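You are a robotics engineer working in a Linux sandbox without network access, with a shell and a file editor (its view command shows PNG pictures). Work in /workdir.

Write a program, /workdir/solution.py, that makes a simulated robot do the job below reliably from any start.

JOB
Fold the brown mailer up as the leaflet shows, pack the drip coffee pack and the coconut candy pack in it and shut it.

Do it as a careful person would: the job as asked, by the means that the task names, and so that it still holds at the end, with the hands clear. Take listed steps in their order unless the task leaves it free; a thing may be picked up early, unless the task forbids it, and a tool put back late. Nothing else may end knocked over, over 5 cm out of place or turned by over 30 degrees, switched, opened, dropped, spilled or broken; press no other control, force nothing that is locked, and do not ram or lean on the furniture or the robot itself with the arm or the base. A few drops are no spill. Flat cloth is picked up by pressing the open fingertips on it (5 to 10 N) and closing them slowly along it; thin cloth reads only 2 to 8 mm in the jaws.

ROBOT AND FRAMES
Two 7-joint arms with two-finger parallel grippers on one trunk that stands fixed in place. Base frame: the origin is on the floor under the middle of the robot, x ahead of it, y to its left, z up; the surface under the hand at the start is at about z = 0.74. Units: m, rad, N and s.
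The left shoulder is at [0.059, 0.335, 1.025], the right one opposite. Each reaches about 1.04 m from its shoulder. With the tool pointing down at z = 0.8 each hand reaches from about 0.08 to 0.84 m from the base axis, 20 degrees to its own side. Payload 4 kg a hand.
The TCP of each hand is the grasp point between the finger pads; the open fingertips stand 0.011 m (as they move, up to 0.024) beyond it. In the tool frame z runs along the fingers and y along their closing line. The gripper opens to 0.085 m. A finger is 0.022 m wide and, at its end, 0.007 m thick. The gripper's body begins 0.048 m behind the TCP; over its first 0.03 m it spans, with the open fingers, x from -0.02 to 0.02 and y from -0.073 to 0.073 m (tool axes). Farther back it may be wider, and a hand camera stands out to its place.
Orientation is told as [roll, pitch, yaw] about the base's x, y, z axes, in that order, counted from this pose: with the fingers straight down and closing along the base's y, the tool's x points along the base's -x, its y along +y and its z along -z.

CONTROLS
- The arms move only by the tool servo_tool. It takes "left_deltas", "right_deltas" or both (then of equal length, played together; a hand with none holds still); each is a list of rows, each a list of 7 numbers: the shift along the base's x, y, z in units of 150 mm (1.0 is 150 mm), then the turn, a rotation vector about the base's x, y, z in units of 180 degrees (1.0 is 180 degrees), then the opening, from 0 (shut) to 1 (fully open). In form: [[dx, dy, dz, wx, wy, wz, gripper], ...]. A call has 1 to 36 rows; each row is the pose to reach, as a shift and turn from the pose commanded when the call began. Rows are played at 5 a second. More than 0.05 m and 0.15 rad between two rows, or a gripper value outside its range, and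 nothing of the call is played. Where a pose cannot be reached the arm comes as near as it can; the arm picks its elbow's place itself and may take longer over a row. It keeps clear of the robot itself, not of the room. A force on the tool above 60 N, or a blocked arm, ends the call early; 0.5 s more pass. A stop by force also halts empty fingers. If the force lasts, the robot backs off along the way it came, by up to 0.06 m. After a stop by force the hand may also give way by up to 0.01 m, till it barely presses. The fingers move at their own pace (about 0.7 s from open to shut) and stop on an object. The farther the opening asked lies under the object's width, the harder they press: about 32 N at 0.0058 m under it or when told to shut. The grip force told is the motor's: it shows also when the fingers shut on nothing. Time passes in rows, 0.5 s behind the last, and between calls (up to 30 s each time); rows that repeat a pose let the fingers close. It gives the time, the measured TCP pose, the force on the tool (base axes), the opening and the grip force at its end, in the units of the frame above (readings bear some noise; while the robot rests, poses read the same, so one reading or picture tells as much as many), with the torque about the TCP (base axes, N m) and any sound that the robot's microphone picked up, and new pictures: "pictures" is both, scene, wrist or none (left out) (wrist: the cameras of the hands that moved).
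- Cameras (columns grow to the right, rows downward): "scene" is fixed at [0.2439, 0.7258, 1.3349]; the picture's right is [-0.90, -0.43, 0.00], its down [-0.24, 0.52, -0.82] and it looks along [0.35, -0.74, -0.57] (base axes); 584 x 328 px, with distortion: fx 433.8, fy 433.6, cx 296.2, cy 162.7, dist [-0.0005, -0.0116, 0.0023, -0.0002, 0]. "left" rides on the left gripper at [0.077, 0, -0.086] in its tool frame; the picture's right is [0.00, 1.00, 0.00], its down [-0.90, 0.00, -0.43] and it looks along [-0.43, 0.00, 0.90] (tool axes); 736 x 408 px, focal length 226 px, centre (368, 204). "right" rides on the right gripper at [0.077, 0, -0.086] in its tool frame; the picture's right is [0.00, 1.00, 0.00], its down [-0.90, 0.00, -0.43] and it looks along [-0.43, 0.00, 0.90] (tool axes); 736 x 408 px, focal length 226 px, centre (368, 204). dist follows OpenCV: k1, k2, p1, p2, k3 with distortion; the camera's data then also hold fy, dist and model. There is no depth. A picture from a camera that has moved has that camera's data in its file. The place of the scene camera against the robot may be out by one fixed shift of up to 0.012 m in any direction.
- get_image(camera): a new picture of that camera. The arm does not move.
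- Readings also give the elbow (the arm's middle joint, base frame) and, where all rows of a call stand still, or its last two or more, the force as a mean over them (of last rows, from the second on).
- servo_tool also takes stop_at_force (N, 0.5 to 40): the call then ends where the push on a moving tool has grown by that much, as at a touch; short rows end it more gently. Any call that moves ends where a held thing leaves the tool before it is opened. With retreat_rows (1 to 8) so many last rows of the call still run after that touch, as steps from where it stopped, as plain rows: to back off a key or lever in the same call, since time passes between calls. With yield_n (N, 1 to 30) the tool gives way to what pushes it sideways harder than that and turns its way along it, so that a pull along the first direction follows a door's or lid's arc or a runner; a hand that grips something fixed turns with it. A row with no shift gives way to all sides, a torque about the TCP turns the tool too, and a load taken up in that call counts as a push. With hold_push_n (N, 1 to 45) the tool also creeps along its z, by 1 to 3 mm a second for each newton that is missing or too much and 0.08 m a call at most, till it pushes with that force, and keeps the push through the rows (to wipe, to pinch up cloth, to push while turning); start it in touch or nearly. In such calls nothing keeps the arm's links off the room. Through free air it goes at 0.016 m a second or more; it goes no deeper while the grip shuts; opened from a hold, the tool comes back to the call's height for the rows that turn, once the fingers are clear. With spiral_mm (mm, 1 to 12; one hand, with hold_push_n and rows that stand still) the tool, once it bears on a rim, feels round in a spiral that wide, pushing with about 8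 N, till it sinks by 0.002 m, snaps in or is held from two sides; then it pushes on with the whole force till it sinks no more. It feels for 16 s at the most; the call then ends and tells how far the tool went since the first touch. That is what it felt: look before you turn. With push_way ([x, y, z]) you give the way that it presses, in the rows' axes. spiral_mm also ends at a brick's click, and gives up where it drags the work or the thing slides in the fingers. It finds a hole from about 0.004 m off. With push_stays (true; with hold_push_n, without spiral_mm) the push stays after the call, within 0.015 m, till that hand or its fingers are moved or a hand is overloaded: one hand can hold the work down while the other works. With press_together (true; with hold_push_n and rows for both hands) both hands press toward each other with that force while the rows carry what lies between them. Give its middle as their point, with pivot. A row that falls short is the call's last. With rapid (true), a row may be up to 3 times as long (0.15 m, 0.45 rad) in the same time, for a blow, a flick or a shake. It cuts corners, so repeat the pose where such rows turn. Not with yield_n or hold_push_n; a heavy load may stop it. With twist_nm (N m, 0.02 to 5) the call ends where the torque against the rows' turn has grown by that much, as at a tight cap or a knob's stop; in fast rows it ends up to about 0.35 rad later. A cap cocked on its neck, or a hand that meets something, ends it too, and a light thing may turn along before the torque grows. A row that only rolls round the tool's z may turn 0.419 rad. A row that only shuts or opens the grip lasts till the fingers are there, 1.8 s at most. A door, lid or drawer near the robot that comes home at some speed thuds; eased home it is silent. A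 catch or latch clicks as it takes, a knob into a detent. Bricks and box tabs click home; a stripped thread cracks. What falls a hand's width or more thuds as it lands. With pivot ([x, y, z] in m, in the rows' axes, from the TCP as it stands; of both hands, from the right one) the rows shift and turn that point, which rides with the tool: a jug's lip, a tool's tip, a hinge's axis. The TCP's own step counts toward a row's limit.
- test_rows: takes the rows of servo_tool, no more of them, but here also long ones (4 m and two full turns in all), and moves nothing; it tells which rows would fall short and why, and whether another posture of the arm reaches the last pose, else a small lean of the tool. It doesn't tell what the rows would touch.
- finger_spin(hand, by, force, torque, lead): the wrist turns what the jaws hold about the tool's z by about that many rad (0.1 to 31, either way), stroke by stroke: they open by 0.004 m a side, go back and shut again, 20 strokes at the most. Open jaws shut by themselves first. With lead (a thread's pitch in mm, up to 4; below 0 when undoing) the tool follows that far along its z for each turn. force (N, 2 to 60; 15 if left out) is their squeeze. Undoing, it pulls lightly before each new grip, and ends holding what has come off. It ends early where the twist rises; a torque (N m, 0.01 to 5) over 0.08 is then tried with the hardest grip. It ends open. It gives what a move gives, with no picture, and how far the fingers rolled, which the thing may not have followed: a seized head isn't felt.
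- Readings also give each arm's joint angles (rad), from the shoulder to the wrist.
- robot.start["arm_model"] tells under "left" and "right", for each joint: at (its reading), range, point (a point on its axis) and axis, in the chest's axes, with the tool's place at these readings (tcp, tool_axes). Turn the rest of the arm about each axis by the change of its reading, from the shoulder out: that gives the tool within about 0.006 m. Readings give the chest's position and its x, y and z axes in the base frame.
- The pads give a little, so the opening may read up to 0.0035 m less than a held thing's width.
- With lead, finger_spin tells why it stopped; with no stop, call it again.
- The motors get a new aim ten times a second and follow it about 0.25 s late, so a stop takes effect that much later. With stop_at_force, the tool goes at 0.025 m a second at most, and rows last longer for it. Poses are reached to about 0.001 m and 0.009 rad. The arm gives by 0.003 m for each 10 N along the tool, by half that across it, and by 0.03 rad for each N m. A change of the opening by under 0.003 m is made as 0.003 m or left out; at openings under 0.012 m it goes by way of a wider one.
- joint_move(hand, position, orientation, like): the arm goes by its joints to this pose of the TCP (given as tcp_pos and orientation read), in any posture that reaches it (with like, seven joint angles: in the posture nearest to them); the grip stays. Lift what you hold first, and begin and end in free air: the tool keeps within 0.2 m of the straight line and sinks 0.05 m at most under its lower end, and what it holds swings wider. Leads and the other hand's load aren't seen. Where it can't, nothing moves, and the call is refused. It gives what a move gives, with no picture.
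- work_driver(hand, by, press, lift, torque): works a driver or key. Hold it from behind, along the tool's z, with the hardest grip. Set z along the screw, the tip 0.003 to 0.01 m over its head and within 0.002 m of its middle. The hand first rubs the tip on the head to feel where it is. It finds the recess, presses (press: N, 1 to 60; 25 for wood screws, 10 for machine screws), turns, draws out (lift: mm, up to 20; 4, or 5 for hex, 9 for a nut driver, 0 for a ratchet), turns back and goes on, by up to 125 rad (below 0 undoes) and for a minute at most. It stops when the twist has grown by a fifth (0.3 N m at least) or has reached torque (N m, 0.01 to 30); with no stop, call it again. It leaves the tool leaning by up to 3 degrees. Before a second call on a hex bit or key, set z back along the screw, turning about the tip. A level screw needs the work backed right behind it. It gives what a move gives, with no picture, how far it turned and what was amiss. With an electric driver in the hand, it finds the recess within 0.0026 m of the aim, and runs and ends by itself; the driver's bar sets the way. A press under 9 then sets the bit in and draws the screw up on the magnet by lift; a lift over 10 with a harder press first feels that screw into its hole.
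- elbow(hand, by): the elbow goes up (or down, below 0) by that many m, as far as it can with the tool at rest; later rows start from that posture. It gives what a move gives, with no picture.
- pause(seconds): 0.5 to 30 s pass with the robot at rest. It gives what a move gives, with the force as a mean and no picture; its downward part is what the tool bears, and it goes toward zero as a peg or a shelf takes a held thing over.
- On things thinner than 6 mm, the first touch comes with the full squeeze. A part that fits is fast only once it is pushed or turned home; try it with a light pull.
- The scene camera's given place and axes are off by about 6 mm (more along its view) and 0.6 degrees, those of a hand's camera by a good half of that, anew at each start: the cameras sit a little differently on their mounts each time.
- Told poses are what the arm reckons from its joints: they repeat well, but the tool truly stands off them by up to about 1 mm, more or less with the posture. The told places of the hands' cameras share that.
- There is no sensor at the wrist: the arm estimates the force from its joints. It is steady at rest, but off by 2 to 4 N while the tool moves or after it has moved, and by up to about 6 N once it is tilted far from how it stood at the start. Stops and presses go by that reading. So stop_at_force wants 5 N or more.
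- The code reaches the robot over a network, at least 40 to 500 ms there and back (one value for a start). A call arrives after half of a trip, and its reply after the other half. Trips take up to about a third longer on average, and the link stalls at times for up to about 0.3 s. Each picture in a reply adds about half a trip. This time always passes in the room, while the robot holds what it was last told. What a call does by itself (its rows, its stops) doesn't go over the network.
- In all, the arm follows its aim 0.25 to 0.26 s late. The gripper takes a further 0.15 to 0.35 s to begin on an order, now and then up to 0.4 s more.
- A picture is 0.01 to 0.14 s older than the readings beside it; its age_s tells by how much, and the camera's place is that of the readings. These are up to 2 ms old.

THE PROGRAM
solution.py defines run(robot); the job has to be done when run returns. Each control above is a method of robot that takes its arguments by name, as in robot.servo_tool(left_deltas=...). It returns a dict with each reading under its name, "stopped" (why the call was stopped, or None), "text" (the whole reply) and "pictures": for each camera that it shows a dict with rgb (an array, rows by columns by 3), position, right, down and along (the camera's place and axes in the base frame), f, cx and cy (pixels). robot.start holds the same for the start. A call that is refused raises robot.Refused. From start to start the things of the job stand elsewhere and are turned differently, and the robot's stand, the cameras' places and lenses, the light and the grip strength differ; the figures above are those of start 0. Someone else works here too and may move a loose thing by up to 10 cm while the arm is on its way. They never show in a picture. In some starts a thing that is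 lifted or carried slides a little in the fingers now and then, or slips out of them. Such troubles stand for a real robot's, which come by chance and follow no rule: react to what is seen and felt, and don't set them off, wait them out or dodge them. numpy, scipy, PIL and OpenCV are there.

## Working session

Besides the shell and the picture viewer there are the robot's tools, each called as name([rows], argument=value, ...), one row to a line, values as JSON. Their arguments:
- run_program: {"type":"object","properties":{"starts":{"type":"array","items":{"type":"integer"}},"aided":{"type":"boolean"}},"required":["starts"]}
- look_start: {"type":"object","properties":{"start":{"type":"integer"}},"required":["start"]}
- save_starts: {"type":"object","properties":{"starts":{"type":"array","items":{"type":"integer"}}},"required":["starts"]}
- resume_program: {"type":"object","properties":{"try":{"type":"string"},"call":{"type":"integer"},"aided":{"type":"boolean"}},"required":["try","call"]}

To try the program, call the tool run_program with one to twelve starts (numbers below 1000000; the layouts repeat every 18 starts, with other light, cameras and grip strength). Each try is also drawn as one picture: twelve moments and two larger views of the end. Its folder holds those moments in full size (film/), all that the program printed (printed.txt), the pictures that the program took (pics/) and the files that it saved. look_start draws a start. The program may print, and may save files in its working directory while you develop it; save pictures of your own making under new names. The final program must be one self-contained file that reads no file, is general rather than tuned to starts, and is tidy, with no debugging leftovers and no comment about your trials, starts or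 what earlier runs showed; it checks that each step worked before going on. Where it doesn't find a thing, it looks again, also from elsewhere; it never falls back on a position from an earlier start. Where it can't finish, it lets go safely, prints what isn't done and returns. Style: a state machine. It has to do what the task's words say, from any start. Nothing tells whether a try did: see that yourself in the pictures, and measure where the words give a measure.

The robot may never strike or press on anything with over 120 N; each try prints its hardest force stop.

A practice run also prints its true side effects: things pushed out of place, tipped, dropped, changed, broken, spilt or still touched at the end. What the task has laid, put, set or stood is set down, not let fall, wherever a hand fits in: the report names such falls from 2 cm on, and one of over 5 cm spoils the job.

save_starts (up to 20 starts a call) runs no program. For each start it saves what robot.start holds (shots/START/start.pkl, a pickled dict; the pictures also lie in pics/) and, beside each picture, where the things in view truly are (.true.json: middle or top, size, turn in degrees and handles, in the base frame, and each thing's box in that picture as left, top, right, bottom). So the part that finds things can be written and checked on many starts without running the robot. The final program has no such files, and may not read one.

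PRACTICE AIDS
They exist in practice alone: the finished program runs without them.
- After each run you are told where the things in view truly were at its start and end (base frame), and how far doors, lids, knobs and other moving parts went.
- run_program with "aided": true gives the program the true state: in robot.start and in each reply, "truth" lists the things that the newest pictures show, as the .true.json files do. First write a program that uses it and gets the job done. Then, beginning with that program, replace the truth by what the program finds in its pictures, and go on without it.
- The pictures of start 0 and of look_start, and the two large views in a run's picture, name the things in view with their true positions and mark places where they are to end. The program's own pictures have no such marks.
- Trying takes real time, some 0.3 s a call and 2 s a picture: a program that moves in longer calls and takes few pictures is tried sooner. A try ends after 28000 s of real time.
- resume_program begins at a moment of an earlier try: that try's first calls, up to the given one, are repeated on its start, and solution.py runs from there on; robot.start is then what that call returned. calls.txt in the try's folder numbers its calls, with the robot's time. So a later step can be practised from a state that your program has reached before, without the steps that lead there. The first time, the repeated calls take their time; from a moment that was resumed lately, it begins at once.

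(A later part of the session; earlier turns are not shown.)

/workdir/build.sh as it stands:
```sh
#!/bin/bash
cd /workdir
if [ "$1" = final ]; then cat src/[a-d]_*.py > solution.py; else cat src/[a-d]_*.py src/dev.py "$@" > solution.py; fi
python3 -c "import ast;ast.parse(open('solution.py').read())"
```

```bash
cd /workdir && cat src/c_clear.py src/d_job.py
```

```text
CARRY = 0.027         # height at which a pack is carried over the table: just clear of the other


def drag_path(mailer, table, start, goal):
    """The blank's way in one drag toward goal: it turns no farther than the wrists can follow, and keeps off the leaflet."""
    swing = np.clip(1.35 * wrap(goal.heading - start.heading), -66, 66)     # the fingertips slip a little
    path = [start]
    for share in np.linspace(0, 1, 33):
        heading = start.heading + share * swing
        middle = start.at(0.06, 0) + share * (goal.at(0.06, 0) - start.at(0.06, 0))
        x, y, _ = middle - 0.06 * Frame(0, 0, heading).u
        too_far = Frame(x, y, heading).place(mailer.dots)[:, 0].max() - table.far + 0.025
        path.append(Frame(x - max(too_far, 0), y, heading))
    return path


def drag_tracks(hands, table, path):
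    """For each hand the track of a spot on the blank, for as much of path as both can follow with room to spare."""
    spots = [(u, side * v) for side in SIDES for u, v in ((0, 0.05), (0.093, 0.05), (-0.093, 0.05), (0.185, 0.04), (0, 0.13), (0, 0.2))]

    def room(pair):
        left, right = pair
        spans = [np.linalg.norm(hand.homeward(track), axis=1).max() for hand, track in zip(hands, pair)]
        x = np.concatenate(pair)[:, 0]
        return min(np.linalg.norm(left[0] - right[0]) - 0.2, (left - right)[:, 1].min() - 0.08,
                   x.min() - table.edge - 0.02, table.far - 0.07 - x.max(), 0.69 - max(spans))

    for count in range(len(path), 8, -4):
        tracks = [np.array([frame.at(*spot) for frame in path[:count]]) for spot in spots]
        pair = max(((left, right) for left in tracks for right in tracks), key=room)
        if room(pair) > 0:
            break
    return pair


def drag_blank(arms, sight, goal):
    """Slide and turn the flat blank toward goal, with a fingertip of each hand on it."""
    mailer = sight.mailer
    path = drag_path(mailer, sight.table, mailer.frame, goal)
    pair = drag_tracks(arms.hands, sight.table, path)
    path = path[:len(pair[0])]
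    ways = {hand: [Pose(point + CARD * UP, turn(UP, frame.heading - (path[0].heading + path[-1].heading) / 2) @ facing(hand.side * EY), 0)
                   for point, frame in zip(track, path)] for hand, track in zip(arms.hands, pair)}
    raised = lambda index, height: {hand: [way[index].moved(height * UP)] for hand, way in ways.items()}
    arms.go_both(raised(0, 0.08))
    sight.confirm(*arms.hands)
    arms.go_both(raised(0, 0.025))
    if arms.go_both(raised(0, 0.004), step=0.005, stop_at_force=8):
        raise Trouble("something lies where the blank should be")
    arms.go_both(raised(0, -0.013), step=0.003, loaded=True)
    arms.go_both({hand: [pose.moved(-0.013 * UP) for pose in way] for hand, way in ways.items()}, loaded=True)
    arms.go_both(raised(-1, 0.02), step=0.008)
    arms.go_both(raised(-1, 0.1))
    mailer.move_to(path[-1])


def over_pack(hand, pack):
    """The pose that takes a pack across its width, the fingertips just clear of the table."""
    frame = pack.frame
    home = hand.homeward(frame.origin)
    lean = unit(home) * np.clip((np.linalg.norm(home) - 0.685) * 170, 0, 20)
    axes = min((facing(way * frame.u, lean) for way in (1, -1)), key=hand.wrung)
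    lowest = (tip_corners(pack.width) @ axes.T)[:, 2].min()
    nose = frame.at(0, 0, pack.height / 2) + axes[:, 2] * (pack.height / 2 - 0.004 + lowest) / -axes[2, 2]
    return Pose(nose, axes, pack.width + 0.028)


def high_over(hand, pose):
    """A pose well above this one and drawn in toward the shoulder."""
    return pose.moved(0.15 * UP + 0.08 * unit(hand.homeward(pose.nose)))


def draw_near(arms, hand, pack):
    """Slide a pack toward the shoulder, the fingertips on its top."""
    home = unit(hand.homeward(pack.frame.origin))
    top = touching(pack.frame.at(0, 0, pack.height + 0.008) - 0.012 * home, -UP, facing(-home, 30 * home), 0.015)
    arms.go(hand, top.moved(0.06 * UP + 0.03 * home))
    arms.creep(hand, top)
    arms.feel(hand, -UP, 0.016, force=8)
    arms.go(hand, hand.pose.moved(0.09 * home - 0.003 * UP), step=0.008, loaded=True)
    arms.go(hand, hand.pose.moved(0.06 * UP))
    pack.move_to(Frame(*(pack.frame.origin + 0.07 * home)[:2], pack.state["heading"]))


def pick_up(arms, sight, pack):
    """Take a pack from the table, after a close look. Returns the hand."""
    for _ in range(5):
        hand, seen = arms.on(pack.state["y"]), pack.frame
        grip = over_pack(hand, pack)
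        hover = grip.moved(-0.1 * grip.axes[:, 2])
        arms.go(hand, high_over(hand, hover), hover)
        close = sight.spot_pack(pack, sight.take(hand), around(seen.origin, 0.16))
        if not close:
            arms.go(hand, high_over(hand, hover))
            sight.find_pack(pack)
        if np.linalg.norm(pack.frame.origin - seen.origin) > 0.02:
            continue
        if not close:
            arms.go(hand, high_over(hand, hover), hover)
        # Far out the hand must lean, which may raise one finger over the pack.
        grip = over_pack(hand, pack)
        if abs(grip.axes[2, 1]) < sin(5) and -grip.axes[2, 2] > cos(18):
            break
        draw_near(arms, hand, pack)
    else:
        raise Trouble(f"the {pack.name} doesn't stay where it can be taken")
    arms.go(hand, grip.moved(0.035 * UP))
    take_hold(arms, hand, pack, grip)
    return hand


def take_hold(arms, hand, pack, grip):
    arms.creep(hand, grip)
    arms.go(hand, *[grip.opened(pack.width - 0.005)] * 6, loaded=True)
    check_grip(hand, pack)
    pack.laid = False


def check_grip(hand, pack):
    hand.carries = pack if hand.squeeze > 4 and hand.measured.opening < pack.width + 0.004 else None
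    if not hand.carries:
        raise Trouble(f"the {pack.name} isn't between the fingers")


def put_down(arms, hand, lift):
    """Lower the pack till it rests and draw the fingers up. They open barely, or they would wedge in the box."""
    pack = hand.carries
    check_grip(hand, pack)
    if not arms.feel(hand, -UP, 0.035):
        raise Trouble(f"nothing to set the {pack.name} on")
    hand.carries, pack.laid = None, True
    free = hand.pose.opened(pack.width + 0.0035)
    arms.go(hand, *[free] * 4, free.moved(lift * UP), step=0.012)


def place_for(pack, hand, table, busy):
    """The nearest place where the pack is out of the way, or None if it is so already."""
    reach = np.arange(-12, 13) * CELL
    offsets = np.stack(np.meshgrid(reach, reach, [0], indexing="ij"), -1)[:, :, 0]
    shape = (np.abs(offsets @ pack.frame.u) < pack.length / 2) & (np.abs(offsets @ pack.frame.v) < pack.width / 2)
    gap = lambda free: cv2.erode(cv2.distanceTransform(free.astype(np.uint8), cv2.DIST_L2, 5), shape.astype(np.uint8)) * CELL
    distance, clearance = np.linalg.norm(GRID - pack.frame.origin, axis=2), gap(~busy)
    here = np.argmin(distance)
    if clearance.flat[here] > 0.012:
        return None
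    span = np.linalg.norm(hand.homeward(GRID), axis=2)
    fits = (clearance > 0.028) & (gap(table.clear) > 0.04) & (span < max(span.flat[here], 0.705))
    if not fits.any():
        raise Trouble(f"there is no room for the {pack.name}")
    return GRID[fits][np.argmin(distance[fits])]


def shift_pack(arms, sight, pack, place):
    """Move a pack to another place on the table, barely lifted."""
    hand = pick_up(arms, sight, pack)
    start, goal = hand.pose, Frame(*place[:2], pack.state["heading"])
    end = Pose(start.nose + goal.origin - pack.frame.origin, start.axes, start.opening)
    arms.go(hand, start.moved(CARRY * UP), end.moved(CARRY * UP), end.moved(0.012 * UP), step=0.015)
    put_down(arms, hand, 0.04)
    arms.go(hand, high_over(hand, hand.pose))
    pack.move_to(goal)


def pack_in(arms, sight, pack, base):
    """Fetch a pack and lay it in the middle of the box, on whatever reaches up to base."""
    hand = pick_up(arms, sight, pack)
    box = sight.mailer.frame
    side = side_of(hand, box)
    grip, axes = hand.pose, facing(side * box.v)
    held = lambda u, v, w: Pose(box.at(u, v * side, w), axes, grip.opening)
    way = [grip.moved(CARRY * UP), held(-0.03, 0.21, CARRY), held(-0.01, 0.19, 0.085), held(-0.005, 0.02, 0.085), held(0, 0, 0.08)]
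    arms.go(hand, *way[:2], step=0.02)
    sight.confirm(arms.other(hand))
    check_grip(hand, pack)
    arms.go(hand, *way[2:], step=0.025)
    arms.go(hand, held(0, 0, base + 0.015), step=0.005, stop_at_force=8)
    if hand.pose.nose[2] > TABLE + 0.055:
        arms.go(hand, *way[::-1], step=0.02)
        raise Trouble(f"the {pack.name} doesn't pass the rim")
    put_down(arms, hand, 0.09)
    arms.go(hand, aside(box, side, axes, hand.pose.opening))


def look_inside(arms, sight, hand, pack, base):
    """Whether the pack lies uppermost in the box. If so, its place is noted."""
    box = sight.mailer.frame
    side = side_of(hand, box)
    over = Pose(box.at(-0.015, 0, 0.13), facing(side * box.v), 0.055)
    arms.go(hand, over)
    found = label(*sight.confirm(hand), box, base + pack.height)
    arms.go(hand, aside(box, side, over.axes, over.opening))
    if found and found[0] == pack.colour:
        pack.move_to(found[1])
        return True
    return False


def clear_of_flaps(pack, box):
    """Whether a pack in the box leaves room for the tuck and the wings."""
    u, v, _ = box.local(pack.frame.place(pack.dots)).T
    return u.min() > -0.04 and np.abs(v).max() < 0.075


def lay_again(arms, hand, pack, box, base):
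    """Take up a pack that has slipped into the box or lies askew in it, and lay it in the middle."""
    side = side_of(hand, box)
    # Deep in the box the walls leave the fingers' knuckles little room.
    height, opening = (0.012, 0.062) if base < 0.01 else (base + 0.002, 0.08)
    at = lambda v, w, opening: Pose(box.at(0, v, w), facing(side * box.v), opening)
    v = box.local(pack.frame.origin)[1]
    arms.go(hand, at(v, 0.13, opening).moved(-0.015 * box.u), at(v, 0.06, opening))
    take_hold(arms, hand, pack, at(v, height, opening))
    arms.go(hand, *[at(place, height + 0.012, hand.pose.opening) for place in (v, 0)], step=0.008)
    put_down(arms, hand, 0.09)
    arms.go(hand, aside(box, side, hand.pose.axes, hand.pose.opening))


class Job:
    """The state machine. A state names the next one once the pictures show its step done; else it tries the step."""

    STEPS = {"survey": "finding the things", "clear_table": "making room", "place_blank": "laying the blank straight",
             "back_wall": "the back wall", "front_wall": "the front wall", "ears": "the ears", "sides": "the side walls",
             "pack": "packing", "flaps": "the lid's flaps", "shut": "shutting the lid"}
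    TURNS = 8         # how often a state may be entered

    def __init__(self, robot):
        self.arms = Arms(robot)
        self.sight = Sight(self.arms)
        self.mailer, self.shape = self.sight.mailer, self.sight.mailer.state
        self.step = "survey"
        self.packed = []

    def run(self):
        state, turns = self.step, Counter()
        while state != "done":
            if state in self.STEPS:
                self.step = state
            stage = self.step, state, len(self.packed)
            turns[stage] += 1
            if turns[stage] > self.TURNS:
                return self.give_up()
            try:
                state = getattr(self, state)()
            except Trouble as trouble:
                print(f"{self.STEPS[self.step]}: {trouble}")
                state = "recover"
        print("The mailer is folded, packed and shut.")

    def recover(self):
        """Draw clear, see how the mailer now lies and how far it is folded, and take the step up again."""
        self.arms.back_off()
        if self.step != "survey":
            self.sight.find_mailer({hinge: self.shape[hinge] for hinge in self.mailer.loose})
        return self.step

    def give_up(self):
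        steps = list(self.STEPS)
        print("Not done: " + ", ".join(self.STEPS[step] for step in steps[steps.index(self.step):]))
        try:
            self.arms.back_off()
        except Trouble as trouble:
            print(f"The hands may not be clear: {trouble}")

    @property
    def wall_place(self):
        """Where the blank lies while its front and back are raised: the lid to the left, an arm at each end."""
        table = self.sight.table
        return Frame(np.clip(0.55, table.edge + 0.13, table.far - 0.27), 0, 90)

    @property
    def box_place(self):
        """Where the rest is done: the lid toward the robot, an arm at each side."""
        return Frame(max(0.5, self.sight.table.edge + 0.095), 0, 180)

    @property
    def lid(self):
        return Lid(self.mailer.frame, self.shape["back wall"] + self.shape["lid"])

    def lies_at(self, place):
        box = self.mailer.frame
        return np.linalg.norm(box.origin - place.origin) < 0.025 and abs(wrap(box.heading - place.heading)) < 7

    def survey(self):
        self.sight.survey()
        return "clear_table"

    def clear_table(self):
        """Move a pack that lies where the blank or the hands will pass."""
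        sight, x = self.sight, GRID[..., 0]
        path = [self.mailer.frame]
        for _ in range(3):
            path += drag_path(self.mailer, sight.table, path[-1], self.wall_place)
        busy = footprint(self.mailer, path) | around(self.box_place.origin, 0.25)
        busy |= (x > self.box_place.origin[0] - 0.07) & (x < self.wall_place.origin[0] + 0.07)
        for pack, other in zip(sight.packs, sight.packs[::-1]):
            place = place_for(pack, self.arms.on(pack.state["y"]), sight.table, busy | around(other.frame.origin, 0.08))
            if place is not None:
                shift_pack(self.arms, sight, pack, place)
                sight.find_pack(pack)
                return "clear_table"
        return "place_blank"

    def place_blank(self):
        if self.lies_at(self.wall_place):
            return "back_wall"
        drag_blank(self.arms, self.sight, self.wall_place)
        self.sight.find_mailer()
        return "place_blank"

    def back_wall(self):
        if self.shape["back wall"] > 78:
            return "front_wall"
        if self.lid.angle < 15 and not self.lies_at(self.wall_place):
            return "place_blank"
        raise_back_wall(self.arms, self.sight)
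        self.sight.find_mailer({"back wall": 88, "lid": -11, "tuck": 0, "front wall": 26, "left back ear": -28, "right back ear": -28})
        return "back_wall"

    def front_wall(self):
        if self.shape["front wall"] > 78:
            return "ears"
        raise_front_wall(self.arms, self.sight)
        self.sight.find_mailer({"front wall": 88, "left front ear": -22, "right front ear": -22})
        return "front_wall"

    def place_box(self):
        """Bring the mailer, by its front wall, to where both arms reach it well."""
        carry_by_front_wall(self.arms, self.sight, self.box_place)
        self.sight.find_mailer()
        return self.step

    def ears(self):
        ears = {side: [f"{name} front ear", f"{name} back ear"] for side, name in SIDES.items()}
        side = next((side for side in SIDES if min(self.shape[ear] for ear in ears[side]) < 55), None)
        if side is None:
            return "sides"
        if not self.lies_at(self.box_place):
            return "place_box"
        holder = hold_floor(self.arms, self.sight, -side)
        fold_ears(self.arms, self.mailer.frame, side)
        let_go(self.arms, holder, self.mailer.frame, -side)
        self.sight.find_mailer(dict.fromkeys(ears[side], 87))
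        return "ears"

    def sides(self):
        side = next((side for side, name in SIDES.items() if f"{name} outer wall" in self.mailer.loose), None)
        if side is None:
            return "pack"
        if not self.lies_at(self.box_place):
            return "place_box"
        if "front wall" in self.mailer.loose:
            square_walls(self.arms, self.sight, -side)
        holder = hold_floor(self.arms, self.sight, -side)
        home = fold_side(self.arms, self.mailer, side)
        let_go(self.arms, holder, self.mailer.frame, -side)
        name = SIDES[side]
        self.sight.find_mailer({f"{name} outer wall": 90, f"{name} wall top": 81, f"{name} inner wall": 99})
        if home and self.shape[f"{name} outer wall"] > 80:
            self.mailer.lock(side)
        return "sides"

    def pack(self):
        pack = next((pack for pack in self.sight.packs if pack not in self.packed), None)
        if pack is None:
            return "flaps"
        if not self.lies_at(self.box_place):
            return "place_box"
        hand, base = self.arms.on(pack.state["y"]), CARD + sum(below.height for below in self.packed)
        if not look_inside(self.arms, self.sight, hand, pack, base):
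            pack_in(self.arms, self.sight, pack, base)
        elif not (pack.laid and clear_of_flaps(pack, self.mailer.frame)):
            lay_again(self.arms, hand, pack, self.mailer.frame, base)
        else:
            self.packed.append(pack)
            return "pack"
        self.sight.find_mailer()
        return "pack"

    def open_flaps(self):
        """The lid's flaps that still stand out, each with the hand that folds it."""
        flaps = {"tuck": self.arms.left} if self.shape["tuck"] < 40 else {}
        for hand in self.arms.hands:
            wing = f"{SIDES[side_of(hand, self.mailer.frame)]} wing"
            if self.shape[wing] < 80:
                flaps[wing] = hand
        return flaps

    def flaps(self):
        flaps = self.open_flaps()
        if not flaps:
            return "shut"
        if not self.lies_at(self.box_place):
            return "place_box"
        hand = next(iter(flaps.values()))
        expected = {flap: 61 if flap == "tuck" else 100 for flap in flaps if flaps[flap] is hand}
        hold_front(self.arms, self.sight, self.arms.other(hand))
        for flap in expected:
            (fold_tuck if flap == "tuck" else fold_wing)(self.arms, hand, self.lid)
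        leave_front(self.arms, self.arms.other(hand), self.mailer.frame)
        self.sight.find_mailer(expected)
        return "flaps"

    def shut(self):
        if self.lid.angle > 172 and self.shape["tuck"] > 75:
            return "done"
        if self.open_flaps():
            return "flaps"
        if not self.lies_at(self.box_place):
            return "place_box"
        hold_side(self.arms, self.sight, self.arms.left)
        shut_lid(self.arms, self.arms.right, self.lid)
        self.sight.find_mailer({"lid": 91, "tuck": 88, "left wing": 95, "right wing": 95})
        return "shut"


def run(robot):
    Job(robot).run()
```

```bash
cd /workdir && cat src/c_fold.py
```

```text
FORK = 0.05           # opening at which the two fingers push a panel side by side


def fork_axes(push, lean):
    """Fingers side by side across push, the camera behind them, the wrist leaning back."""
    x = -push * cos(lean) - UP * sin(lean)
    z = push * sin(lean) - UP * cos(lean)
    return np.column_stack([x, np.cross(z, x), z])


def fork_pose(first, second, push, lean, opening=FORK):
    """Pose that puts the leading edges of the two fingertips at these points."""
    level = fork_axes(push, lean)
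    y = unit(first - second) * np.sign((first - second) @ level[:, 1])
    z = unit(level[:, 2] - y * (y @ level[:, 2]))
    axes = np.column_stack([np.cross(y, z), y, z])
    return Pose((first + second) / 2 - axes @ vec(-PAD_WIDTH / 2, 0, tip_reach(opening) - NOSE), axes, opening)


def press_down(arms, hand, force):
    """Set the fingers down on the card and keep them pressing there."""
    if not arms.feel(hand, -UP, 0.022):
        raise Trouble("the holding hand found nothing to press on")
    # A pressing arm slides away from its shoulder unless it is drawn in a little.
    inward = unit(hand.homeward(hand.pose.nose))
    goal = hand.pose.moved(inward * 5e-5 * force)
    arms.play({hand: [goal] * 4}, hold_push_n=force, push_way=[0, 0, -1], push_stays=True)


def lift_edge(arms, hand, edge, push, length, squeeze):
    """Get the fork under the free edge of a panel that lies flat.

    One fingertip raises the edge a little by friction, the other takes it over on its flat side,
    and both then lean back so that the edge rests on them. Returns the place of the hinge.
    """
    across = np.cross(UP, push) * (FORK + PAD_THICK) / 2
    clear = 0.004

    def pose(first, second, lean=0.0):
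        return fork_pose(edge + across + first[0] * push + first[1] * UP,
                         edge - across + second[0] * push + second[1] * UP, push, lean)

    ready = pose((-0.006, 0.005), (-0.006 - clear, 0.005))
    arms.go(hand, ready.moved(0.04 * UP), ready, step=0.02)
    if not arms.feel(hand, -UP, 0.012):
        raise Trouble("no table beside the edge")
    ready = ready.moved(UP * (hand.pose.nose[2] + 0.0003 - ready.nose[2]))
    arms.go(hand, ready, loaded=True)
    if not arms.feel(hand, push, 0.014, force=6):
        raise Trouble("the edge is not where it was seen")
    edge = edge + (hand.pose.nose - ready.nose) @ push * push - 0.006 * push
    edge = edge + UP * (ready.nose[2] - pose((0, 0), (-clear, 0)).nose[2])

    def inward(height):
        return length - np.sqrt(length ** 2 - height ** 2) + squeeze

    rise = 0.008
    rows = [pose((inward(0), 0), (-clear, 0))] * 2
    rows += [pose((inward(h), h), (-clear, 0.0005)) for h in rise * vec(0.3, 0.65, 1, 1)]
    rows += [pose((inward(rise), rise), (s, 0.0005)) for s in (0, inward(rise), inward(rise))]
    rows += [pose((-0.002, rise), (inward(rise), 0.0005))]
    rows += [pose((-0.002, rise), (inward(rise + h), h)) for h in rise * vec(0.5, 1)]
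    for height, lean in zip(np.linspace(2 * rise, 0.036, 8), np.linspace(0, 45, 8)):
        tip = (inward(height) + rise * sin(lean), height - rise * cos(lean))
        rows.append(pose(tip, tip, lean))
    arms.play({hand: rows}, loaded=True)
    return edge + length * push + CARD / 2 * UP


def behind_panel(hinge, push, angle, radius, axes, opening=FORK, fingers=(-1, 1)):
    """Pose in which the fingertips touch the outside of a panel raised to angle, radius from its hinge."""
    along = -push * cos(angle) + UP * sin(angle)
    inward = push * sin(angle) + UP * cos(angle)
    return touching(hinge + along * radius - inward * CARD / 2, inward, axes, opening, fingers)


def pin_pose(box, u, above):
    """The pose over the blank in which the hand at its front end pins it."""
    return touching(box.at(u, 0, CARD + above), -UP, fork_axes(box.u, 40), FORK)


def lift_blank(arms, sight, holder, pusher):
    """Pin the front wall and swing all the rest up by the tuck's edge. That breaks the stiff front crease.

    The blank comes down again on the fork, so that the lid can be raised next.
    """
    box, push = sight.mailer.frame, -sight.mailer.frame.u
    arms.go(holder, pin_pose(box, -0.08, 0.008))
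    press_down(arms, holder, 25)
    sight.confirm(pusher)
    hinge = lift_edge(arms, pusher, box.at(0.3, 0), push, 0.3615, 0.002)
    swing = [behind_panel(hinge, push, angle, np.interp(angle, (8, 45), (0.348, 0.334)), fork_axes(push, 48))
             for angle in (8, *range(15, 86, 10))]
    arms.go(pusher, *swing, loaded=True)
    arms.go(pusher, *swing[-2:1:-1], step=0.04)
    arms.go(holder, holder.pose.moved(0.025 * UP), pin_pose(box, -0.07, 0.035), step=0.008)
    arms.go(pusher, *swing[1::-1], step=0.025)


def crease(arms, hand, arc, first, last):
    """Bend a wall far past upright and hold it there: card springs back by nearly half."""
    arms.go(hand, *map(arc, range(first, 140, 10)), step=0.012, loaded=True)
    arms.go(hand, *map(arc, (last - 18, last - 8, last)), step=0.003, loaded=True)
    arms.stay(30)
    arms.go(hand, *map(arc, range(155, 60, -15)), step=0.012)


def raise_back_wall(arms, sight):
    box, push = sight.mailer.frame, -sight.mailer.frame.u
    pusher = arms.on(box.u[1])
    holder = arms.other(pusher)
    hinge, fork = box.at(0.0615, 0, CARD / 2), fork_axes(push, 48)
    beyond = Pose(box.at(0.32, 0, 0.1), fork_axes(push, 0), FORK)
    flat = sight.mailer.state["back wall"] + sight.mailer.state["lid"] < 15
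    if not flat:
        beyond = behind_panel(hinge, push, 12, 0.28, fork)
    arms.go_both({holder: [Pose(box.at(-0.18, 0, 0.2), fork_axes(-push, 0), FORK), pin_pose(box, -0.08, 0.06)],
                  pusher: [beyond.moved(0.1 * UP), beyond]})
    sight.confirm(holder)
    if flat:
        lift_blank(arms, sight, holder, pusher)
    arms.go(holder, pin_pose(box, -0.048, 0.03), pin_pose(box, -0.048, 0.008), step=0.01)
    press_down(arms, holder, 25)
    swing = [behind_panel(hinge, push, angle, np.interp(angle, (12, 60), (0.225, 0.212)), fork) for angle in (12, 20, *range(30, 121, 15))]
    arms.go(pusher, *swing, step=0.03, loaded=True)
    arms.go(pusher, *swing[-2:1:-1], behind_panel(hinge, push, 8, 0.21, fork), step=0.04)
    arc = lambda angle: behind_panel(hinge, push, angle, 0.047, fork_axes(push, min(48, 180 - angle)))
    arms.go(pusher, arc(35), step=0.02, loaded=True)
    crease(arms, pusher, arc, 45, 162)
    back = pusher.pose.moved(-0.07 * push)
    arms.go(pusher, back, back.moved(-0.04 * push + 0.1 * UP))
    arms.go(holder, holder.pose.moved(0.04 * UP), holder.pose.moved(0.07 * UP + 0.08 * push))


def raise_front_wall(arms, sight):
    box = sight.mailer.frame
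    holder = arms.on(box.u[1])
    pusher = arms.other(holder)
    push = box.u
    near = box.v if box.v[0] < 0 else -box.v
    hinge = box.at(-0.0615, 0, CARD / 2) - 0.02 * near
    fork = fork_axes(push, 45)
    axes = facing(-push, 35 * near - 8 * push)
    hold = touching(box.at(0.018, 0, CARD + 0.008) + 0.03 * near, -UP, axes, 0)
    over = Pose(box.at(0.005, 0, 0.31), facing(-push), 0)
    arms.go(holder, Pose(over.nose + 0.16 * push, over.axes, 0), over, hold.moved(-0.12 * axes[:, 2]))
    arms.creep(holder, hold)
    press_down(arms, holder, 25)
    sight.confirm(pusher)
    ready = behind_panel(hinge, push, 14, 0.085, fork)
    arms.go(pusher, ready.moved(0.06 * UP - 0.02 * push), ready)
    crease(arms, pusher, lambda angle: behind_panel(hinge, push, angle, 0.05, fork), 22, 160)
    back = pusher.pose.moved(-0.05 * push)
    arms.go(pusher, back, back.moved(-0.04 * push + 0.1 * UP))
    arms.go(holder, hold.moved(-0.12 * axes[:, 2]), over, Pose(over.nose + 0.3 * push, over.axes, 0))


def carry_by_front_wall(arms, sight, goal):
    """Take the standing front wall between the fingers and slide the mailer to goal."""
    box = sight.mailer.frame
    hand = arms.on(box.at(-0.0625, 0)[1] - 0.08)
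    side = min(SIDES, key=lambda side: max(hand.wrung(facing(side * frame.v)) for frame in (box, goal)))
    grip = lambda frame, w, opening: Pose(frame.at(-0.0625, 0, w), facing(side * frame.v), opening)
    arms.go(hand, grip(box, 0.17, 0.034).moved(-0.05 * box.u), grip(box, 0.1, 0.034))
    sight.confirm(hand)
    arms.creep(hand, grip(box, 0.025, 0.034))
    arms.go(hand, *[grip(box, 0.025, 0)] * 4, loaded=True)
    sight.confirm(arms.other(hand))
    swing = wrap(goal.heading - box.heading)
    steps = [Frame(*(box.origin + t * (goal.origin - box.origin))[:2], box.heading + t * swing) for t in np.linspace(0, 1, 9)[1:]]
    arms.go(hand, *[grip(frame, 0.025, 0) for frame in steps], step=0.015, spin=4, loaded=True)
    sight.mailer.move_to(goal)
    arms.go(hand, *[grip(goal, 0.025, 0.03)] * 4, grip(goal, 0.14, 0.03))


def hold_floor(arms, sight, side):
    """The hand of that side of the mailer pins its floor, leaning out of the other's way."""
    box = sight.mailer.frame
    out = side * box.v
    hand = arms.on(out[1])
    axes = facing(out, 22 * out)
    hold = touching(box.at(-0.012, 0.03 * side, CARD + 0.008), -UP, axes, 0)
    arms.go(hand, hold.moved(-0.11 * axes[:, 2] - 0.01 * box.u))
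    sight.confirm(hand)
    arms.creep(hand, hold.moved(-0.02 * axes[:, 2]), hold)
    press_down(arms, hand, 22)
    sight.confirm(arms.other(hand))
    return hand


def aside(box, side, axes, opening=0):
    """A pose high beside the mailer in which the hand can turn freely."""
    return Pose(box.at(-0.05, 0.24 * side, 0.19), axes, opening)


def let_go(arms, hand, box, side):
    pose = hand.pose
    arms.go(hand, pose.moved(-0.03 * pose.axes[:, 2]), pose.moved(-0.12 * pose.axes[:, 2] - 0.01 * box.u), aside(box, side, pose.axes))


def fold_ears(arms, box, side):
    out = side * box.v
    hand = arms.on(out[1])
    for end in (1, -1):
        hinge, inward = box.at(0.0625 * end, 0.095 * side), -end * box.u
        axes = facing(-box.u, 50 * out - (15 if end > 0 else 0) * box.u)

        def at(angle, radius):
            pose = touching(hinge + radius * (out * cos(angle) + inward * sin(angle)),
                            inward * cos(angle) - out * sin(angle), axes, 0)
            return pose.moved(UP * (box.origin[2] + 0.016 - pose.nose[2]) - (inward * cos(angle) - out * sin(angle)) * CARD / 2)

        sweep = [at(a, np.interp(a, (-40, 0, 50, 90), (0.055, 0.048, 0.048, 0.04))) for a in range(-42, 154, 15)]
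        outside = sweep[0].moved(0.07 * out + 0.01 * UP)
        if end > 0:
            arms.go(hand, aside(box, side, axes), Pose(box.at(0, 0.24 * side, 0.06), axes, 0))
        arms.go(hand, outside, sweep[0])
        arms.go(hand, *sweep, step=0.012, loaded=True)
        arms.stay(5)
        arms.go(hand, *sweep[-2:-7:-1], sweep[-7].moved(0.07 * out + 0.01 * UP), step=0.015)
    arms.go(hand, aside(box, side, hand.pose.axes))


def square_walls(arms, sight, side):
    """Draw the front and back walls nearly upright by closing the fingertips along the top edges of two ears.

    Walls that lean out would keep the tabs from their slots, and walls that lean in would catch the flap.
    """
    box = sight.mailer.frame
    out = side * box.v
    hand = arms.on(out[1])
    at = lambda height, opening: touching(box.at(0, 0.096 * side, height), -UP, fork_axes(-out, 0), opening)
    over = at(0.074, 0.072)
    arms.go(hand, aside(box, side, over.axes, over.opening), over.moved(0.03 * UP))
    sight.confirm(hand)
    arms.creep(hand, over)
    arms.go(hand, over, over, at(0.0624, 0.072), step=0.003, loaded=True)
    arms.go(hand, *[at(0.0614, opening) for opening in np.repeat((0.068, 0.064, 0.06, 0.056, 0.052), (2, 2, 2, 2, 3))], loaded=True)
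    sight.mailer.state.update({"front wall": 87, "back wall": 87})
    arms.go(hand, at(0.104, 0.052), aside(box, side, over.axes, FORK), step=0.02)


def raise_side(arms, hand, box, side):
    """Lift a flat side flap and bend it up once, so that it stays off the table."""
    out = side * box.v
    arms.go(hand, aside(box, side, fork_axes(-out, 0), FORK))
    lift_edge(arms, hand, box.at(0, 0.233 * side), -out, 0.135, 0.003)
    swing = [behind_panel(box.at(0, 0.098 * side, CARD / 2), -out, angle, 0.118, fork_axes(-out, 45)) for angle in range(18, 89, 10)]
    arms.go(hand, *swing, step=0.02, loaded=True)
    arms.go(hand, *swing[-2:0:-1], step=0.03)
    arms.go(hand, hand.pose.moved(0.07 * out))


def roll_side(arms, hand, box, side, curled):
    """One finger stands the flap up and rolls it over the ears while the other backs the outer wall; then both pinch."""
    out = side * box.v
    foot = box.at(0, 0.098 * side, CARD / 2)
    top = foot + 0.063 * UP

    def roll(hinge, angle, radius, lean, opening):
        return behind_panel(hinge, -out, angle, radius, facing(-box.u, lean * out), opening, (-side,))

    def curl(angle):
        opening = 0.05
        for _ in range(4):
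            pose = roll(top - 0.007 * out, angle, 0.047, np.interp(angle, (200, 255), (22, 0)), opening)
            outer = ((pose.nose + tip_corners(opening, (side,)) @ pose.axes.T - foot) @ out).min()
            opening += CARD / 2 + np.interp(angle, (180, 210), (0.012, 0)) - outer
        return pose

    def backed(height, opening, lean=68):
        point = box.at(0, np.interp(height, (0.02, 0.04), (0.094, 0.099)) * side, height)
        return touching(point, -out, facing(-box.u, lean * out), opening, (side,))

    ready = Pose(box.at(-0.02, 0.31 * side, 0.1), facing(-box.u, 20 * out), 0.07)
    if curled:
        # The upper finger first bends the wall's top down, or the tabs would hang too high.
        upright = backed(0.04, 0.05)
        arms.go(hand, ready, upright.moved(0.07 * out))
        arms.go(hand, upright, step=0.008, loaded=True)
        arms.go(hand, *map(backed, np.linspace(0.036, 0.014, 7), np.linspace(0.046, 0.03, 7).clip(0.036)), step=0.002, loaded=True)
        arms.stay(20)
        arms.go(hand, backed(0.03, 0.042), backed(0.028, 0.046, 56), backed(0.025, 0.05, 45), step=0.003, loaded=True)
    else:
        rise = [roll(foot, angle, 0.118, 45, 0.07) for angle in range(30, 91, 15)]
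        over = [roll(top, angle, 0.053, np.interp(angle, (90, 180), (45, 22)), 0.07) for angle in range(100, 181, 10)]
        arms.go(hand, ready, rise[0].moved(0.04 * out))
        arms.go(hand, *rise, step=0.015, loaded=True)
        arms.go(hand, *over, step=0.008, loaded=True)
        arms.go(hand, *map(curl, range(186, 205, 6)), step=0.003, loaded=True)
    arms.go(hand, *map(curl, range(210, 241, 6)), step=0.003, loaded=True)
    # The fingers rise as they close, so that the tabs pass over the floor to their slots.
    for opening, height in ((0.028, 0.021), (0.022, 0.022), (0.016, 0.024), (0.012, 0.025), (0, 0.025)):
        pinch = Pose(box.at(0, (0.0995 - (opening or 0.01) / 2) * side, height), facing(-box.u), opening)
        arms.go(hand, *[pinch] * 5, loaded=True)
    free = pinch.opened(0.03)
    arms.go(hand, *[free] * 4, free.moved(0.07 * UP))


def fold_side(arms, mailer, side):
    """Make a side wall and press its two tabs home. True if they clicked or the wall bore the firmest press."""
    box, name = mailer.frame, SIDES[side]
    hand = arms.on(side * box.v[1])
    if mailer.state[f"{name} outer wall"] < 20:
        raise_side(arms, hand, box, side)
    arms.heard = ""
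    roll_side(arms, hand, box, side, curled=mailer.state[f"{name} inner wall"] > 35)
    for u, force in ((0, 10), (0, 20), (-0.03, 28), (0.03, 28)):
        over = Pose(box.at(u, 0.0945 * side, 0.075), facing(-box.u), 0)
        arms.go(hand, *[over.moved(0.02 * UP)] * 3, over)
        borne = arms.feel(hand, -UP, 0.021, force=force)
        arms.go(hand, over.moved(0.02 * UP))
        if arms.heard.count("click") > 1:
            break
    arms.go(hand, over.moved(0.06 * UP), aside(box, side, over.axes))
    return borne or arms.heard.count("click") > 1
```

```bash
cd /workdir && cat src/c_shut.py src/dev.py t1.py lg.sh t3.py mkres.py
```

```text
class Lid:
    """The lid, raised by angle from lying open: 90 is upright and 180 is shut."""

    def __init__(self, box, angle):
        self.box, self.angle = box, angle
        self.hinge = box.at(0.062, 0, 0.0645)
        self.along = box.u * cos(angle) + UP * sin(angle)
        self.inward = -box.u * sin(angle) + UP * cos(angle)

    def at(self, along, v, inward=0.0):
        return self.hinge + along * self.along + v * self.box.v + inward * self.inward


def axes_from(camera, fingers):
    """Tool axes with the fingers pointing one way and the camera standing out another."""
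    x = unit(camera - fingers * (camera @ fingers))
    return np.column_stack([x, np.cross(fingers, x), fingers])


def side_of(hand, box):
    """The side of the mailer that lies toward this hand."""
    return 1 if box.v[1] * hand.side > 0 else -1


def hold_front(arms, sight, hand):
    """Take the front wall between the fingers, beyond its notch, and pin the mailer down by it."""
    box = sight.mailer.frame
    out = side_of(hand, box) * box.v
    axes = facing(out, 20 * out)
    grip = Pose(box.at(-0.0625, 0, 0.036) - 0.035 * out, axes, 0.028)
    arms.go(hand, grip.moved(-0.13 * axes[:, 2] - 0.04 * box.u + 0.06 * out), grip.moved(-0.06 * axes[:, 2]), step=0.025)
    sight.confirm(hand)
    arms.creep(hand, grip)
    arms.go(hand, *[grip.opened(0)] * 5, loaded=True)
    sight.confirm(arms.other(hand))
    inward = unit(hand.homeward(grip.nose))
    arms.play({hand: [grip.opened(0).moved(0.0007 * inward)] * 4}, hold_push_n=14, push_way=[0, 0, -1], push_stays=True)


def leave_front(arms, hand, box):
    pose = hand.pose.moved(0.004 * UP)
    arms.go(hand, pose, pose, *[pose.opened(0.028)] * 4, pose.opened(0.028).moved(-0.06 * pose.axes[:, 2]),
            Pose(box.at(-0.1, 0.24 * side_of(hand, box), 0.19), pose.axes, 0.028))


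def fold_tuck(arms, hand, lid):
    box = lid.box
    side = side_of(hand, box)
    out = side * box.v

    def grip(angle, opening):
        radial = lid.along * cos(angle) + lid.inward * sin(angle)
        return Pose(lid.at(0.1195, 0.066 * side) + 0.038 * radial, axes_from(radial, -out * cos(15) - radial * sin(15)), opening)

    arms.go(hand, grip(0, 0.04).moved(0.14 * out + 0.03 * UP), grip(0, 0.04).moved(0.04 * out), grip(0, 0.04))
    arms.go(hand, *[grip(0, 0)] * 4, *[grip(a, 0) for a in range(10, 61, 10)], loaded=True)
    arms.go(hand, *[grip(a, 0) for a in range(70, 121, 10)], loaded=True)
    arms.go(hand, *[grip(a, 0) for a in range(110, 69, -10)], *[grip(70, 0.025)] * 4, grip(70, 0.025).moved(0.05 * out), grip(70, 0.025).moved(0.12 * out))


def fold_wing(arms, hand, lid):
    box = lid.box
    side = side_of(hand, box)
    out = side * box.v
    axes = axes_from(lid.along, -out * cos(27) - lid.along * sin(27))
    front = 1 if axes[:, 1] @ lid.inward > 0 else -1

    def sweep(angle):
        normal = lid.inward * cos(angle) - out * sin(angle)
        point = lid.at(0.05, 0.087 * side) + 0.04 * (out * cos(angle) + lid.inward * sin(angle)) - normal * CARD / 2
        return touching(point, normal, axes, np.interp(angle, (100, 150), (0.055, 0.035)), (front,))

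    first = sweep(0).moved(-0.015 * lid.inward)
    arms.go(hand, first.moved(0.12 * out + 0.1 * UP), first.moved(0.06 * out), first)
    arms.go(hand, *map(sweep, range(0, 51, 10)), step=0.008, loaded=True)
    arms.go(hand, *map(sweep, range(60, 101, 10)), step=0.008, loaded=True)
    arms.go(hand, *map(sweep, range(110, 151, 10)), step=0.008, loaded=True)
    pinch = lambda opening: Pose(lid.at(0.05, 0.047 * side, max(opening / 2 - 0.005, 0.0015)), axes, opening)
    arms.go(hand, *[pinch(o) for o in (0.02, 0.02, 0.012, 0.012, 0, 0, 0, 0)], loaded=True)
    arms.stay(5)
    arms.go(hand, *[pinch(o) for o in (0.012, 0.02, 0.03, 0.04, 0.05, 0.06, 0.07, 0.07)], pinch(0.07).moved(0.08 * out), step=0.012)
    arms.go(hand, pinch(0.07).moved(0.18 * out + 0.1 * UP))


def hold_side(arms, sight, hand):
    """Pin the mailer down by the top of a side wall, leaning out of the lid's way."""
    box = sight.mailer.frame
    side = side_of(hand, box)
    out = side * box.v
    axes = facing(-out, 68 * out)
    hold = touching(box.at(-0.025, 0.0965 * side, 0.074), -UP, axes, 0.035)
    arms.go(hand, Pose(box.at(-0.04, 0.22 * side, 0.17), axes, 0.035), hold.moved(0.03 * UP + 0.02 * out))
    arms.creep(hand, hold)
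    press_down(arms, hand, 25)
    sight.confirm(arms.other(hand))


def shut_lid(arms, hand, lid):
    """One finger drives the lid while the other keeps the tuck bent in until it is behind the front wall."""
    box = lid.box
    side = side_of(hand, box)
    out = side * box.v
    holder = arms.other(hand)

    def tilted(angle):
        return facing(out, 8 * out + np.interp(angle, (80, 140, 160, 172), (14, -12, -12, 0)) * box.u)

    def straddle(angle, bend, radius):
        axes = tilted(angle)
        rear = 1 if axes[:, 1] @ box.u > 0 else -1
        top, tuck = Lid(box, angle), Lid(box, angle + bend)
        corner = top.at(0.1195, 0)
        opening = 0.05
        for _ in range(8):
            pose = touching(corner + radius * tuck.along - CARD / 2 * tuck.inward, tuck.inward, axes, opening, (-rear,))
            gap = ((corner - pose.nose - tip_corners(opening, (rear,)) @ axes.T) @ top.inward).min() - CARD / 2
            opening = min(opening - gap + np.interp(angle, (80, 110), (0.004, -0.002)), STROKE)
        return pose

    first = straddle(lid.angle, 60, 0.048)
    arms.go(hand, first.moved(0.16 * out + 0.04 * UP), first.moved(0.02 * UP), step=0.025)
    arms.go(hand, *[straddle(lid.angle, b, np.interp(b, (60, 90, 108), (0.048, 0.04, 0.04))) for b in range(60, 109, 8)], step=0.004, loaded=True)

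    def drive(poses):
        sag = hand.pose.nose - hand.measured.nose
        arms.go(hand, *[pose.moved(sag) for pose in poses], step=0.003, loaded=True)

    guide = lambda angle: straddle(angle, np.interp(angle, (90, 110, 135, 146, 160, 166), (108, 102, 102, 115, 115, 108)),
                                   np.interp(angle, (150, 160, 166), (0.04, 0.032, 0.022)))
    for angles in ((85, 90, 100, 110), (120, 127, 134), (138, 142, 146), (149, 152), (155, 158), (160, 163, 166)):
        if angles[-1] > lid.angle:
            drive(guide(angle) for angle in angles if angle > lid.angle)
    last = guide(166)
    rear = 1 if last.axes[:, 1] @ box.u > 0 else -1
    radius = ((last.nose + tip_corners(last.opening, (rear,))[:2] @ last.axes.T - lid.hinge) @ Lid(box, 166).along).mean()

    def push(angle):
        top = Lid(box, angle)
        return touching(top.at(radius, 0), top.inward, tilted(angle), last.opening + np.interp(angle, (166, 176), (0, 0.012)), (rear,))

    for angles in ((168, 170, 172), (174, 176, 178)):
        drive(map(push, angles))
    arms.go(holder, holder.pose.moved(0.012 * UP), holder.pose.moved(0.03 * UP - 0.04 * out), aside(box, -side, holder.pose.axes))
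    arms.feel(hand, -UP, 0.012, force=8)
    arms.stay(30)
    arms.go(hand, hand.pose.moved(0.05 * UP), step=0.005)
    arms.go(hand, aside(box, side, hand.pose.axes))


import pickle, os
np.set_printoptions(precision=4, suppress=True)
def print(*a):
    with open('log.txt', 'a') as f: f.write(' '.join(map(str, a)) + '\n')
SH = lambda k: {'front wall':'F','back wall':'B','lid':'lid','tuck':'T'}.get(k) or k[0].upper() + ''.join(w[0] for w in k.split()[1:] if w != 'wall')
class Proxy:
    def __init__(s, robot):
        s.robot, s.start, s.Refused, s.truth, s.n, s.time, s.pics, s.lastpos = robot, robot.start, robot.Refused, {}, 0, 0, [], {}
        s.margin, s.elbow = (9, ''), 9
        LIM.update({h: robot.start['arm_model'][h]['range'] for h in ('left', 'right')} if 'arm_model' in robot.start else dict.fromkeys(('left', 'right'), [[-9, 9]] * 7))
        s.note(robot.start)
    def note(s, r):
        s.time = r.get('time', s.time)
        for h in ('left', 'right'):
            if h + '_joint angles' in r:
                q = np.array(r[h + '_joint angles']); lim = np.array(LIM[h]); m = np.minimum(q - lim[:, 0], lim[:, 1] - q)
                if m.min() < s.margin[0]: s.margin = (m.min(), f'{h[0]}{m.argmin() + 1}')
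                s.elbow = min(s.elbow, r[h + '_elbow'][2]); JOINTS.append((s.n, h, q, r[h + '_elbow']))
        for x in (r.get('truth') or []) if r.get('pictures') else []:
            o = s.truth.get(x['name'])
            if o and x['name'].endswith('pack') and np.hypot(*np.subtract(x['centre'], o['centre'])[:2]) > 0.004: print(f"  #{s.n} true {x['name'][:4]} {o['centre']} -> {x['centre']} yaw {o['yaw']:.0f}->{x['yaw']:.0f} tilt {x['tilt']}")
        if r.get('pictures'): s.truth.update({x['name']: x for x in r.get('truth') or []}); s.fresh = {x['name'] for x in r.get('truth') or []}
        if r.get('heard'): print(f"  #{s.n} heard {r['heard']}")
        st = r.get('stopped')
        if st and 'as was asked' not in st and ('left the tool' not in st or any(h.carries for h in JOB.sight.hands)): print(f"  #{s.n} STOP {st[:100]}")
    def __getattr__(s, name):
        def call(**k):
            s.n += 1
            if TRACE and name == 'servo_tool': k['pictures'] = 'scene'
            r = getattr(s.robot, name)(**k); s.note(r)
            if TRACE and name == 'servo_tool': s.trace(r, k)
            return r
        return call
    def trace(s, r, k):
        import inspect
        f = [f for f in inspect.stack() if f.function not in ('trace', 'call', 'act', 'play', 'go', 'go_both', 'feel', '<listcomp>')][0]
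        t = s.state(); out = f"#{s.n} {f.function[:10]}:{f.lineno}"; box = Frame(t['x'], t['y'], t['heading']) if t else JOB.mailer.frame
        M = np.array([box.u, box.v, UP])
        for h in ('left', 'right'):
            if h + '_deltas' in k:
                H = Hand(h, r); out += f" {h[0]}{np.round(M @ (H.measured.nose - box.origin) * 1000, 1).tolist()} o{H.measured.opening*1000:.1f} F{np.round(M @ H.force).astype(int).tolist()}"
        for key, v in t.items():
            if key in JOB.mailer.panels and abs(v - LAST.get(key, 0)) >= 1: LAST[key] = v; out += f" {SH(key)}={v:.0f}"
        if t and np.hypot(t['x'] - LAST.get('x', 0), t['y'] - LAST.get('y', 0)) > 0.0015: LAST.update(x=t['x'], y=t['y']); out += f" @{t['x']},{t['y']},{t['heading']:.0f}"
        if t and t['tilt'] > 1: out += f" TILT{t['tilt']}"
        print(out)
    def state(s):
        m = s.truth.get('brown mailer')
        if not m: return {}
        t = dict(x=m['centre'][0], y=m['centre'][1], heading=m['yaw'] + 90, tilt=m['tilt'])
        for k in JOB.mailer.panels:
            n = 'brown mailer ' + k.replace('wing', 'lid wing').replace('tuck', 'tuck flap')
            if n in s.truth: t[k] = s.truth[n]['now']
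        return t
LIM = {}; JOINTS = []; DATA = []; LAST = {}; JOB = None; SAVE = True; TRACE = False
def packline(p):
    T = JOB.arms.robot.truth.get(p.name)
    return f"{p.name[:4]} ({p.state['x']:.3f},{p.state['y']:.3f},{p.state['heading']:.0f})" + (f" err {np.round((p.frame.origin[:2]-T['centre'][:2])*1000)} {wrap(2*(p.state['heading']-T['yaw']))/2:.0f}" if T else '')
def report(tag):
    R, e = JOB.arms.robot, JOB.mailer.state; t = R.state(); out = f"[{JOB.step} {tag}] #{R.n} t={R.time:.0f} ({e['x']:.3f},{e['y']:.3f},{e['heading']:.0f})"
    if t: out += f" err {(e['x']-t['x'])*1000:.1f},{(e['y']-t['y'])*1000:.1f},{wrap(e['heading']-t['heading']):.1f}" + (f" TILT {t['tilt']}" if t['tilt'] > 1 else '')
    for k in JOB.mailer.panels:
        v = t.get(k, e[k])
        if k != 'floor' and (abs(v - LAST.get(k, 0)) >= 2 or abs(v - e[k]) >= 4 and k in ('front wall', 'back wall', 'lid', 'tuck')):
            LAST[k] = v; out += f" {SH(k)}={v:.0f}" + (f"/{e[k]:.0f}" if t else '')
    if R.margin[0] < 0.3: out += f" MARGIN {R.margin[1]} {R.margin[0]:.2f}"
    if R.elbow < 1.1: out += f" ELBOW {R.elbow:.2f}"
    R.margin, R.elbow = (9, ''), 9
    print(out, np.round(agreement(JOB.mailer, JOB.sight.recent)).astype(int))
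def spy(cls, name, after):
    old = getattr(cls, name)
    def new(self, *a, **k):
        before = dict(self.mailer.state); self.recent = []; self.kept = []; result = 'raised'
        try:
            result = old(self, *a, **k); return result
        finally:
            if name == 'spot_pack': self.recent = a[1]
            if SAVE: DATA.append(dict(kind=name, n=JOB.arms.robot.n, before=before, after=dict(self.mailer.state), truth=JOB.arms.robot.state(), args=a[0] if a and isinstance(a[0], dict) else getattr(a[0], 'name', None) if a else None,
                packs={p.name: (dict(p.state), JOB.arms.robot.truth.get(p.name)) for p in self.packs}, mounts={h.name: c.mount.copy() for h, c in self.cameras.items()},
                pics=[v.tag for v in a[1]] if name == 'spot_pack' else self.all[self.mark:]))
            after(self, result, *a)
    def outer(self, *a, **k):
        if name != 'spot_pack': self.mark = len(self.all)
        return new(self, *a, **k)
    setattr(cls, name, outer)
_take = Sight.take; Sight.all = []; Sight.mark = 0
def take(self, *hands):
    views = []
    for h in hands:
        v, = _take(self, h); v.tag = (JOB.arms.robot.n, h.name); views.append(v)
    self.all += [v.tag for v in views]; self.recent = self.latest = views
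    return views
Sight.take = take
def after_survey(s, r): s.recent = s.latest; report('survey'); print(f"  edge {s.table.edge:.3f} far {s.table.far:.3f} mounts", [np.round(m / MOUNT, 1) for m in [c.mount for c in s.cameras.values()]], [np.round(np.median(c.hues, axis=0), 2) for c in s.cameras.values()])
spy(Sight, 'survey', after_survey)
spy(Sight, 'find_mailer', lambda s, r, *a: report('look' + '!' * (r == 'raised') + '+' * ((len(s.all) - s.mark) // 2 - 1)))
def after_confirm(s, r, *a):
    m = s.mailer; here = overlap(m, s.recent)
    g = min(here - overlap(m, s.recent, **{k: m.state[k] + w * d}) for k, d in (('x', .02), ('y', .02), ('heading', 10)) for w in (1, -1))
    if r == 'raised' or g < 1000: report(f'confirm {g:.0f}' + '!' * (r == 'raised'))
spy(Sight, 'confirm', after_confirm)
spy(Sight, 'spot_pack', lambda s, r, p, v, a: print('  ', packline(p), np.round(agreement(p, v)).astype(int), '' if r else 'NO'))
_cg = check_grip
def check_grip(hand, pack):
    print(f"   grip {hand.measured.opening*1000:.1f} {hand.squeeze}"); _cg(hand, pack)
_li = look_inside
def look_inside(arms, sight, hand, pack, base):
    r = _li(arms, sight, hand, pack, base)
    if r: print('   inside', packline(pack), np.round(sight.mailer.frame.local(pack.frame.origin)[:2] * 1000), pack.laid)
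    return r
def dev_job(robot):
    global JOB
    JOB = Job(Proxy(robot)); return JOB
def dump():
    if SAVE: pickle.dump(DATA, open('data.pkl', 'wb')); pickle.dump(JOINTS, open('joints.pkl', 'wb'))
def resumed(robot, saved):
    job = dev_job(robot); sight = job.sight
    job.arms.robot.n = saved['n']
    job.mailer.state.update(saved['mailer'])
    for side, name in SIDES.items():
        if job.shape[name + ' outer wall'] > 80: job.mailer.lock(side)
    for p in sight.packs: p.state.update(saved['packs'][p.name])
    for h in sight.hands: sight.cameras[h].mount[:] = saved['mounts'][h.name]
    sight.table = Table.__new__(Table); T = sight.table
    T.edge, T.far = saved['edge'], saved['far']; T.top = GRID[..., 0] > T.edge
    T.clear = (T.top & (GRID[..., 0] < T.far) & (np.abs(GRID[..., 1]) < 0.58))
    return job
def run(robot):
    job = dev_job(robot)
    try: job.run()
    except Exception:
        import traceback; print(traceback.format_exc())
    finally: dump()
#!/bin/bash
# brief view of logs of a run
for d in runs/$1_*; do echo "== $d"; grep -v -E "^   (drip|coco).*\] $|edge|heard click, click|true (drip|coco).*tilt [012]$" $d/log.txt | awk '/^\[.* look\]/ && !/MARGIN|TILT|\[(shut|flaps)/ {next} {print}' | cut -c1-190 | awk '/^   grip/ {printf "%s/%s ", $2, $3; next} {print}' | head -${2:-40}; done
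def run(robot):
    global TRACE
    job = resumed(robot, SAVED); job.step = 'sides'; TRACE = True
    job.shape.update({'left outer wall': 48, 'left wall top': 78, 'left inner wall': 97})
    try:
        job.sides()
    except Trouble as t: print('TROUBLE', t)
# python3 mkres.py run call [true]  -> SAVED literal
import pickle,sys,re,numpy as np
run,n=sys.argv[1],int(sys.argv[2])
D=[d for d in pickle.load(open(f'runs/{run}/data.pkl','rb')) if d['n']<=n]; d=D[-1]
import os
txt=open(f'runs/{run}/'+('log.txt' if os.path.exists(f'runs/{run}/log.txt') else 'printed.txt')).read()
m=re.search(r'edge ([\d.]+) far ([\d.]+)',txt) or re.search(r"'edge': ([\d.]+), 'far': ([\d.]+)",open(f'runs/{run}/solution.py').read())
st={k:round(float(v),4) for k,v in d['after'].items()}
if len(sys.argv)>3: st.update({k:v for k,v in d['truth'].items() if k in st and k not in('x','y','heading')})
print('SAVED =',dict(n=n,mailer=st,packs={k:{a:round(float(b),4) for a,b in v[0].items()} for k,v in d['packs'].items()},mounts={k:np.round(v,5).tolist() for k,v in d['mounts'].items()},edge=float(m[1]),far=float(m[2])))
```

```bash
cd /workdir && ./build.sh t1.py
```

```text
(no output)
```

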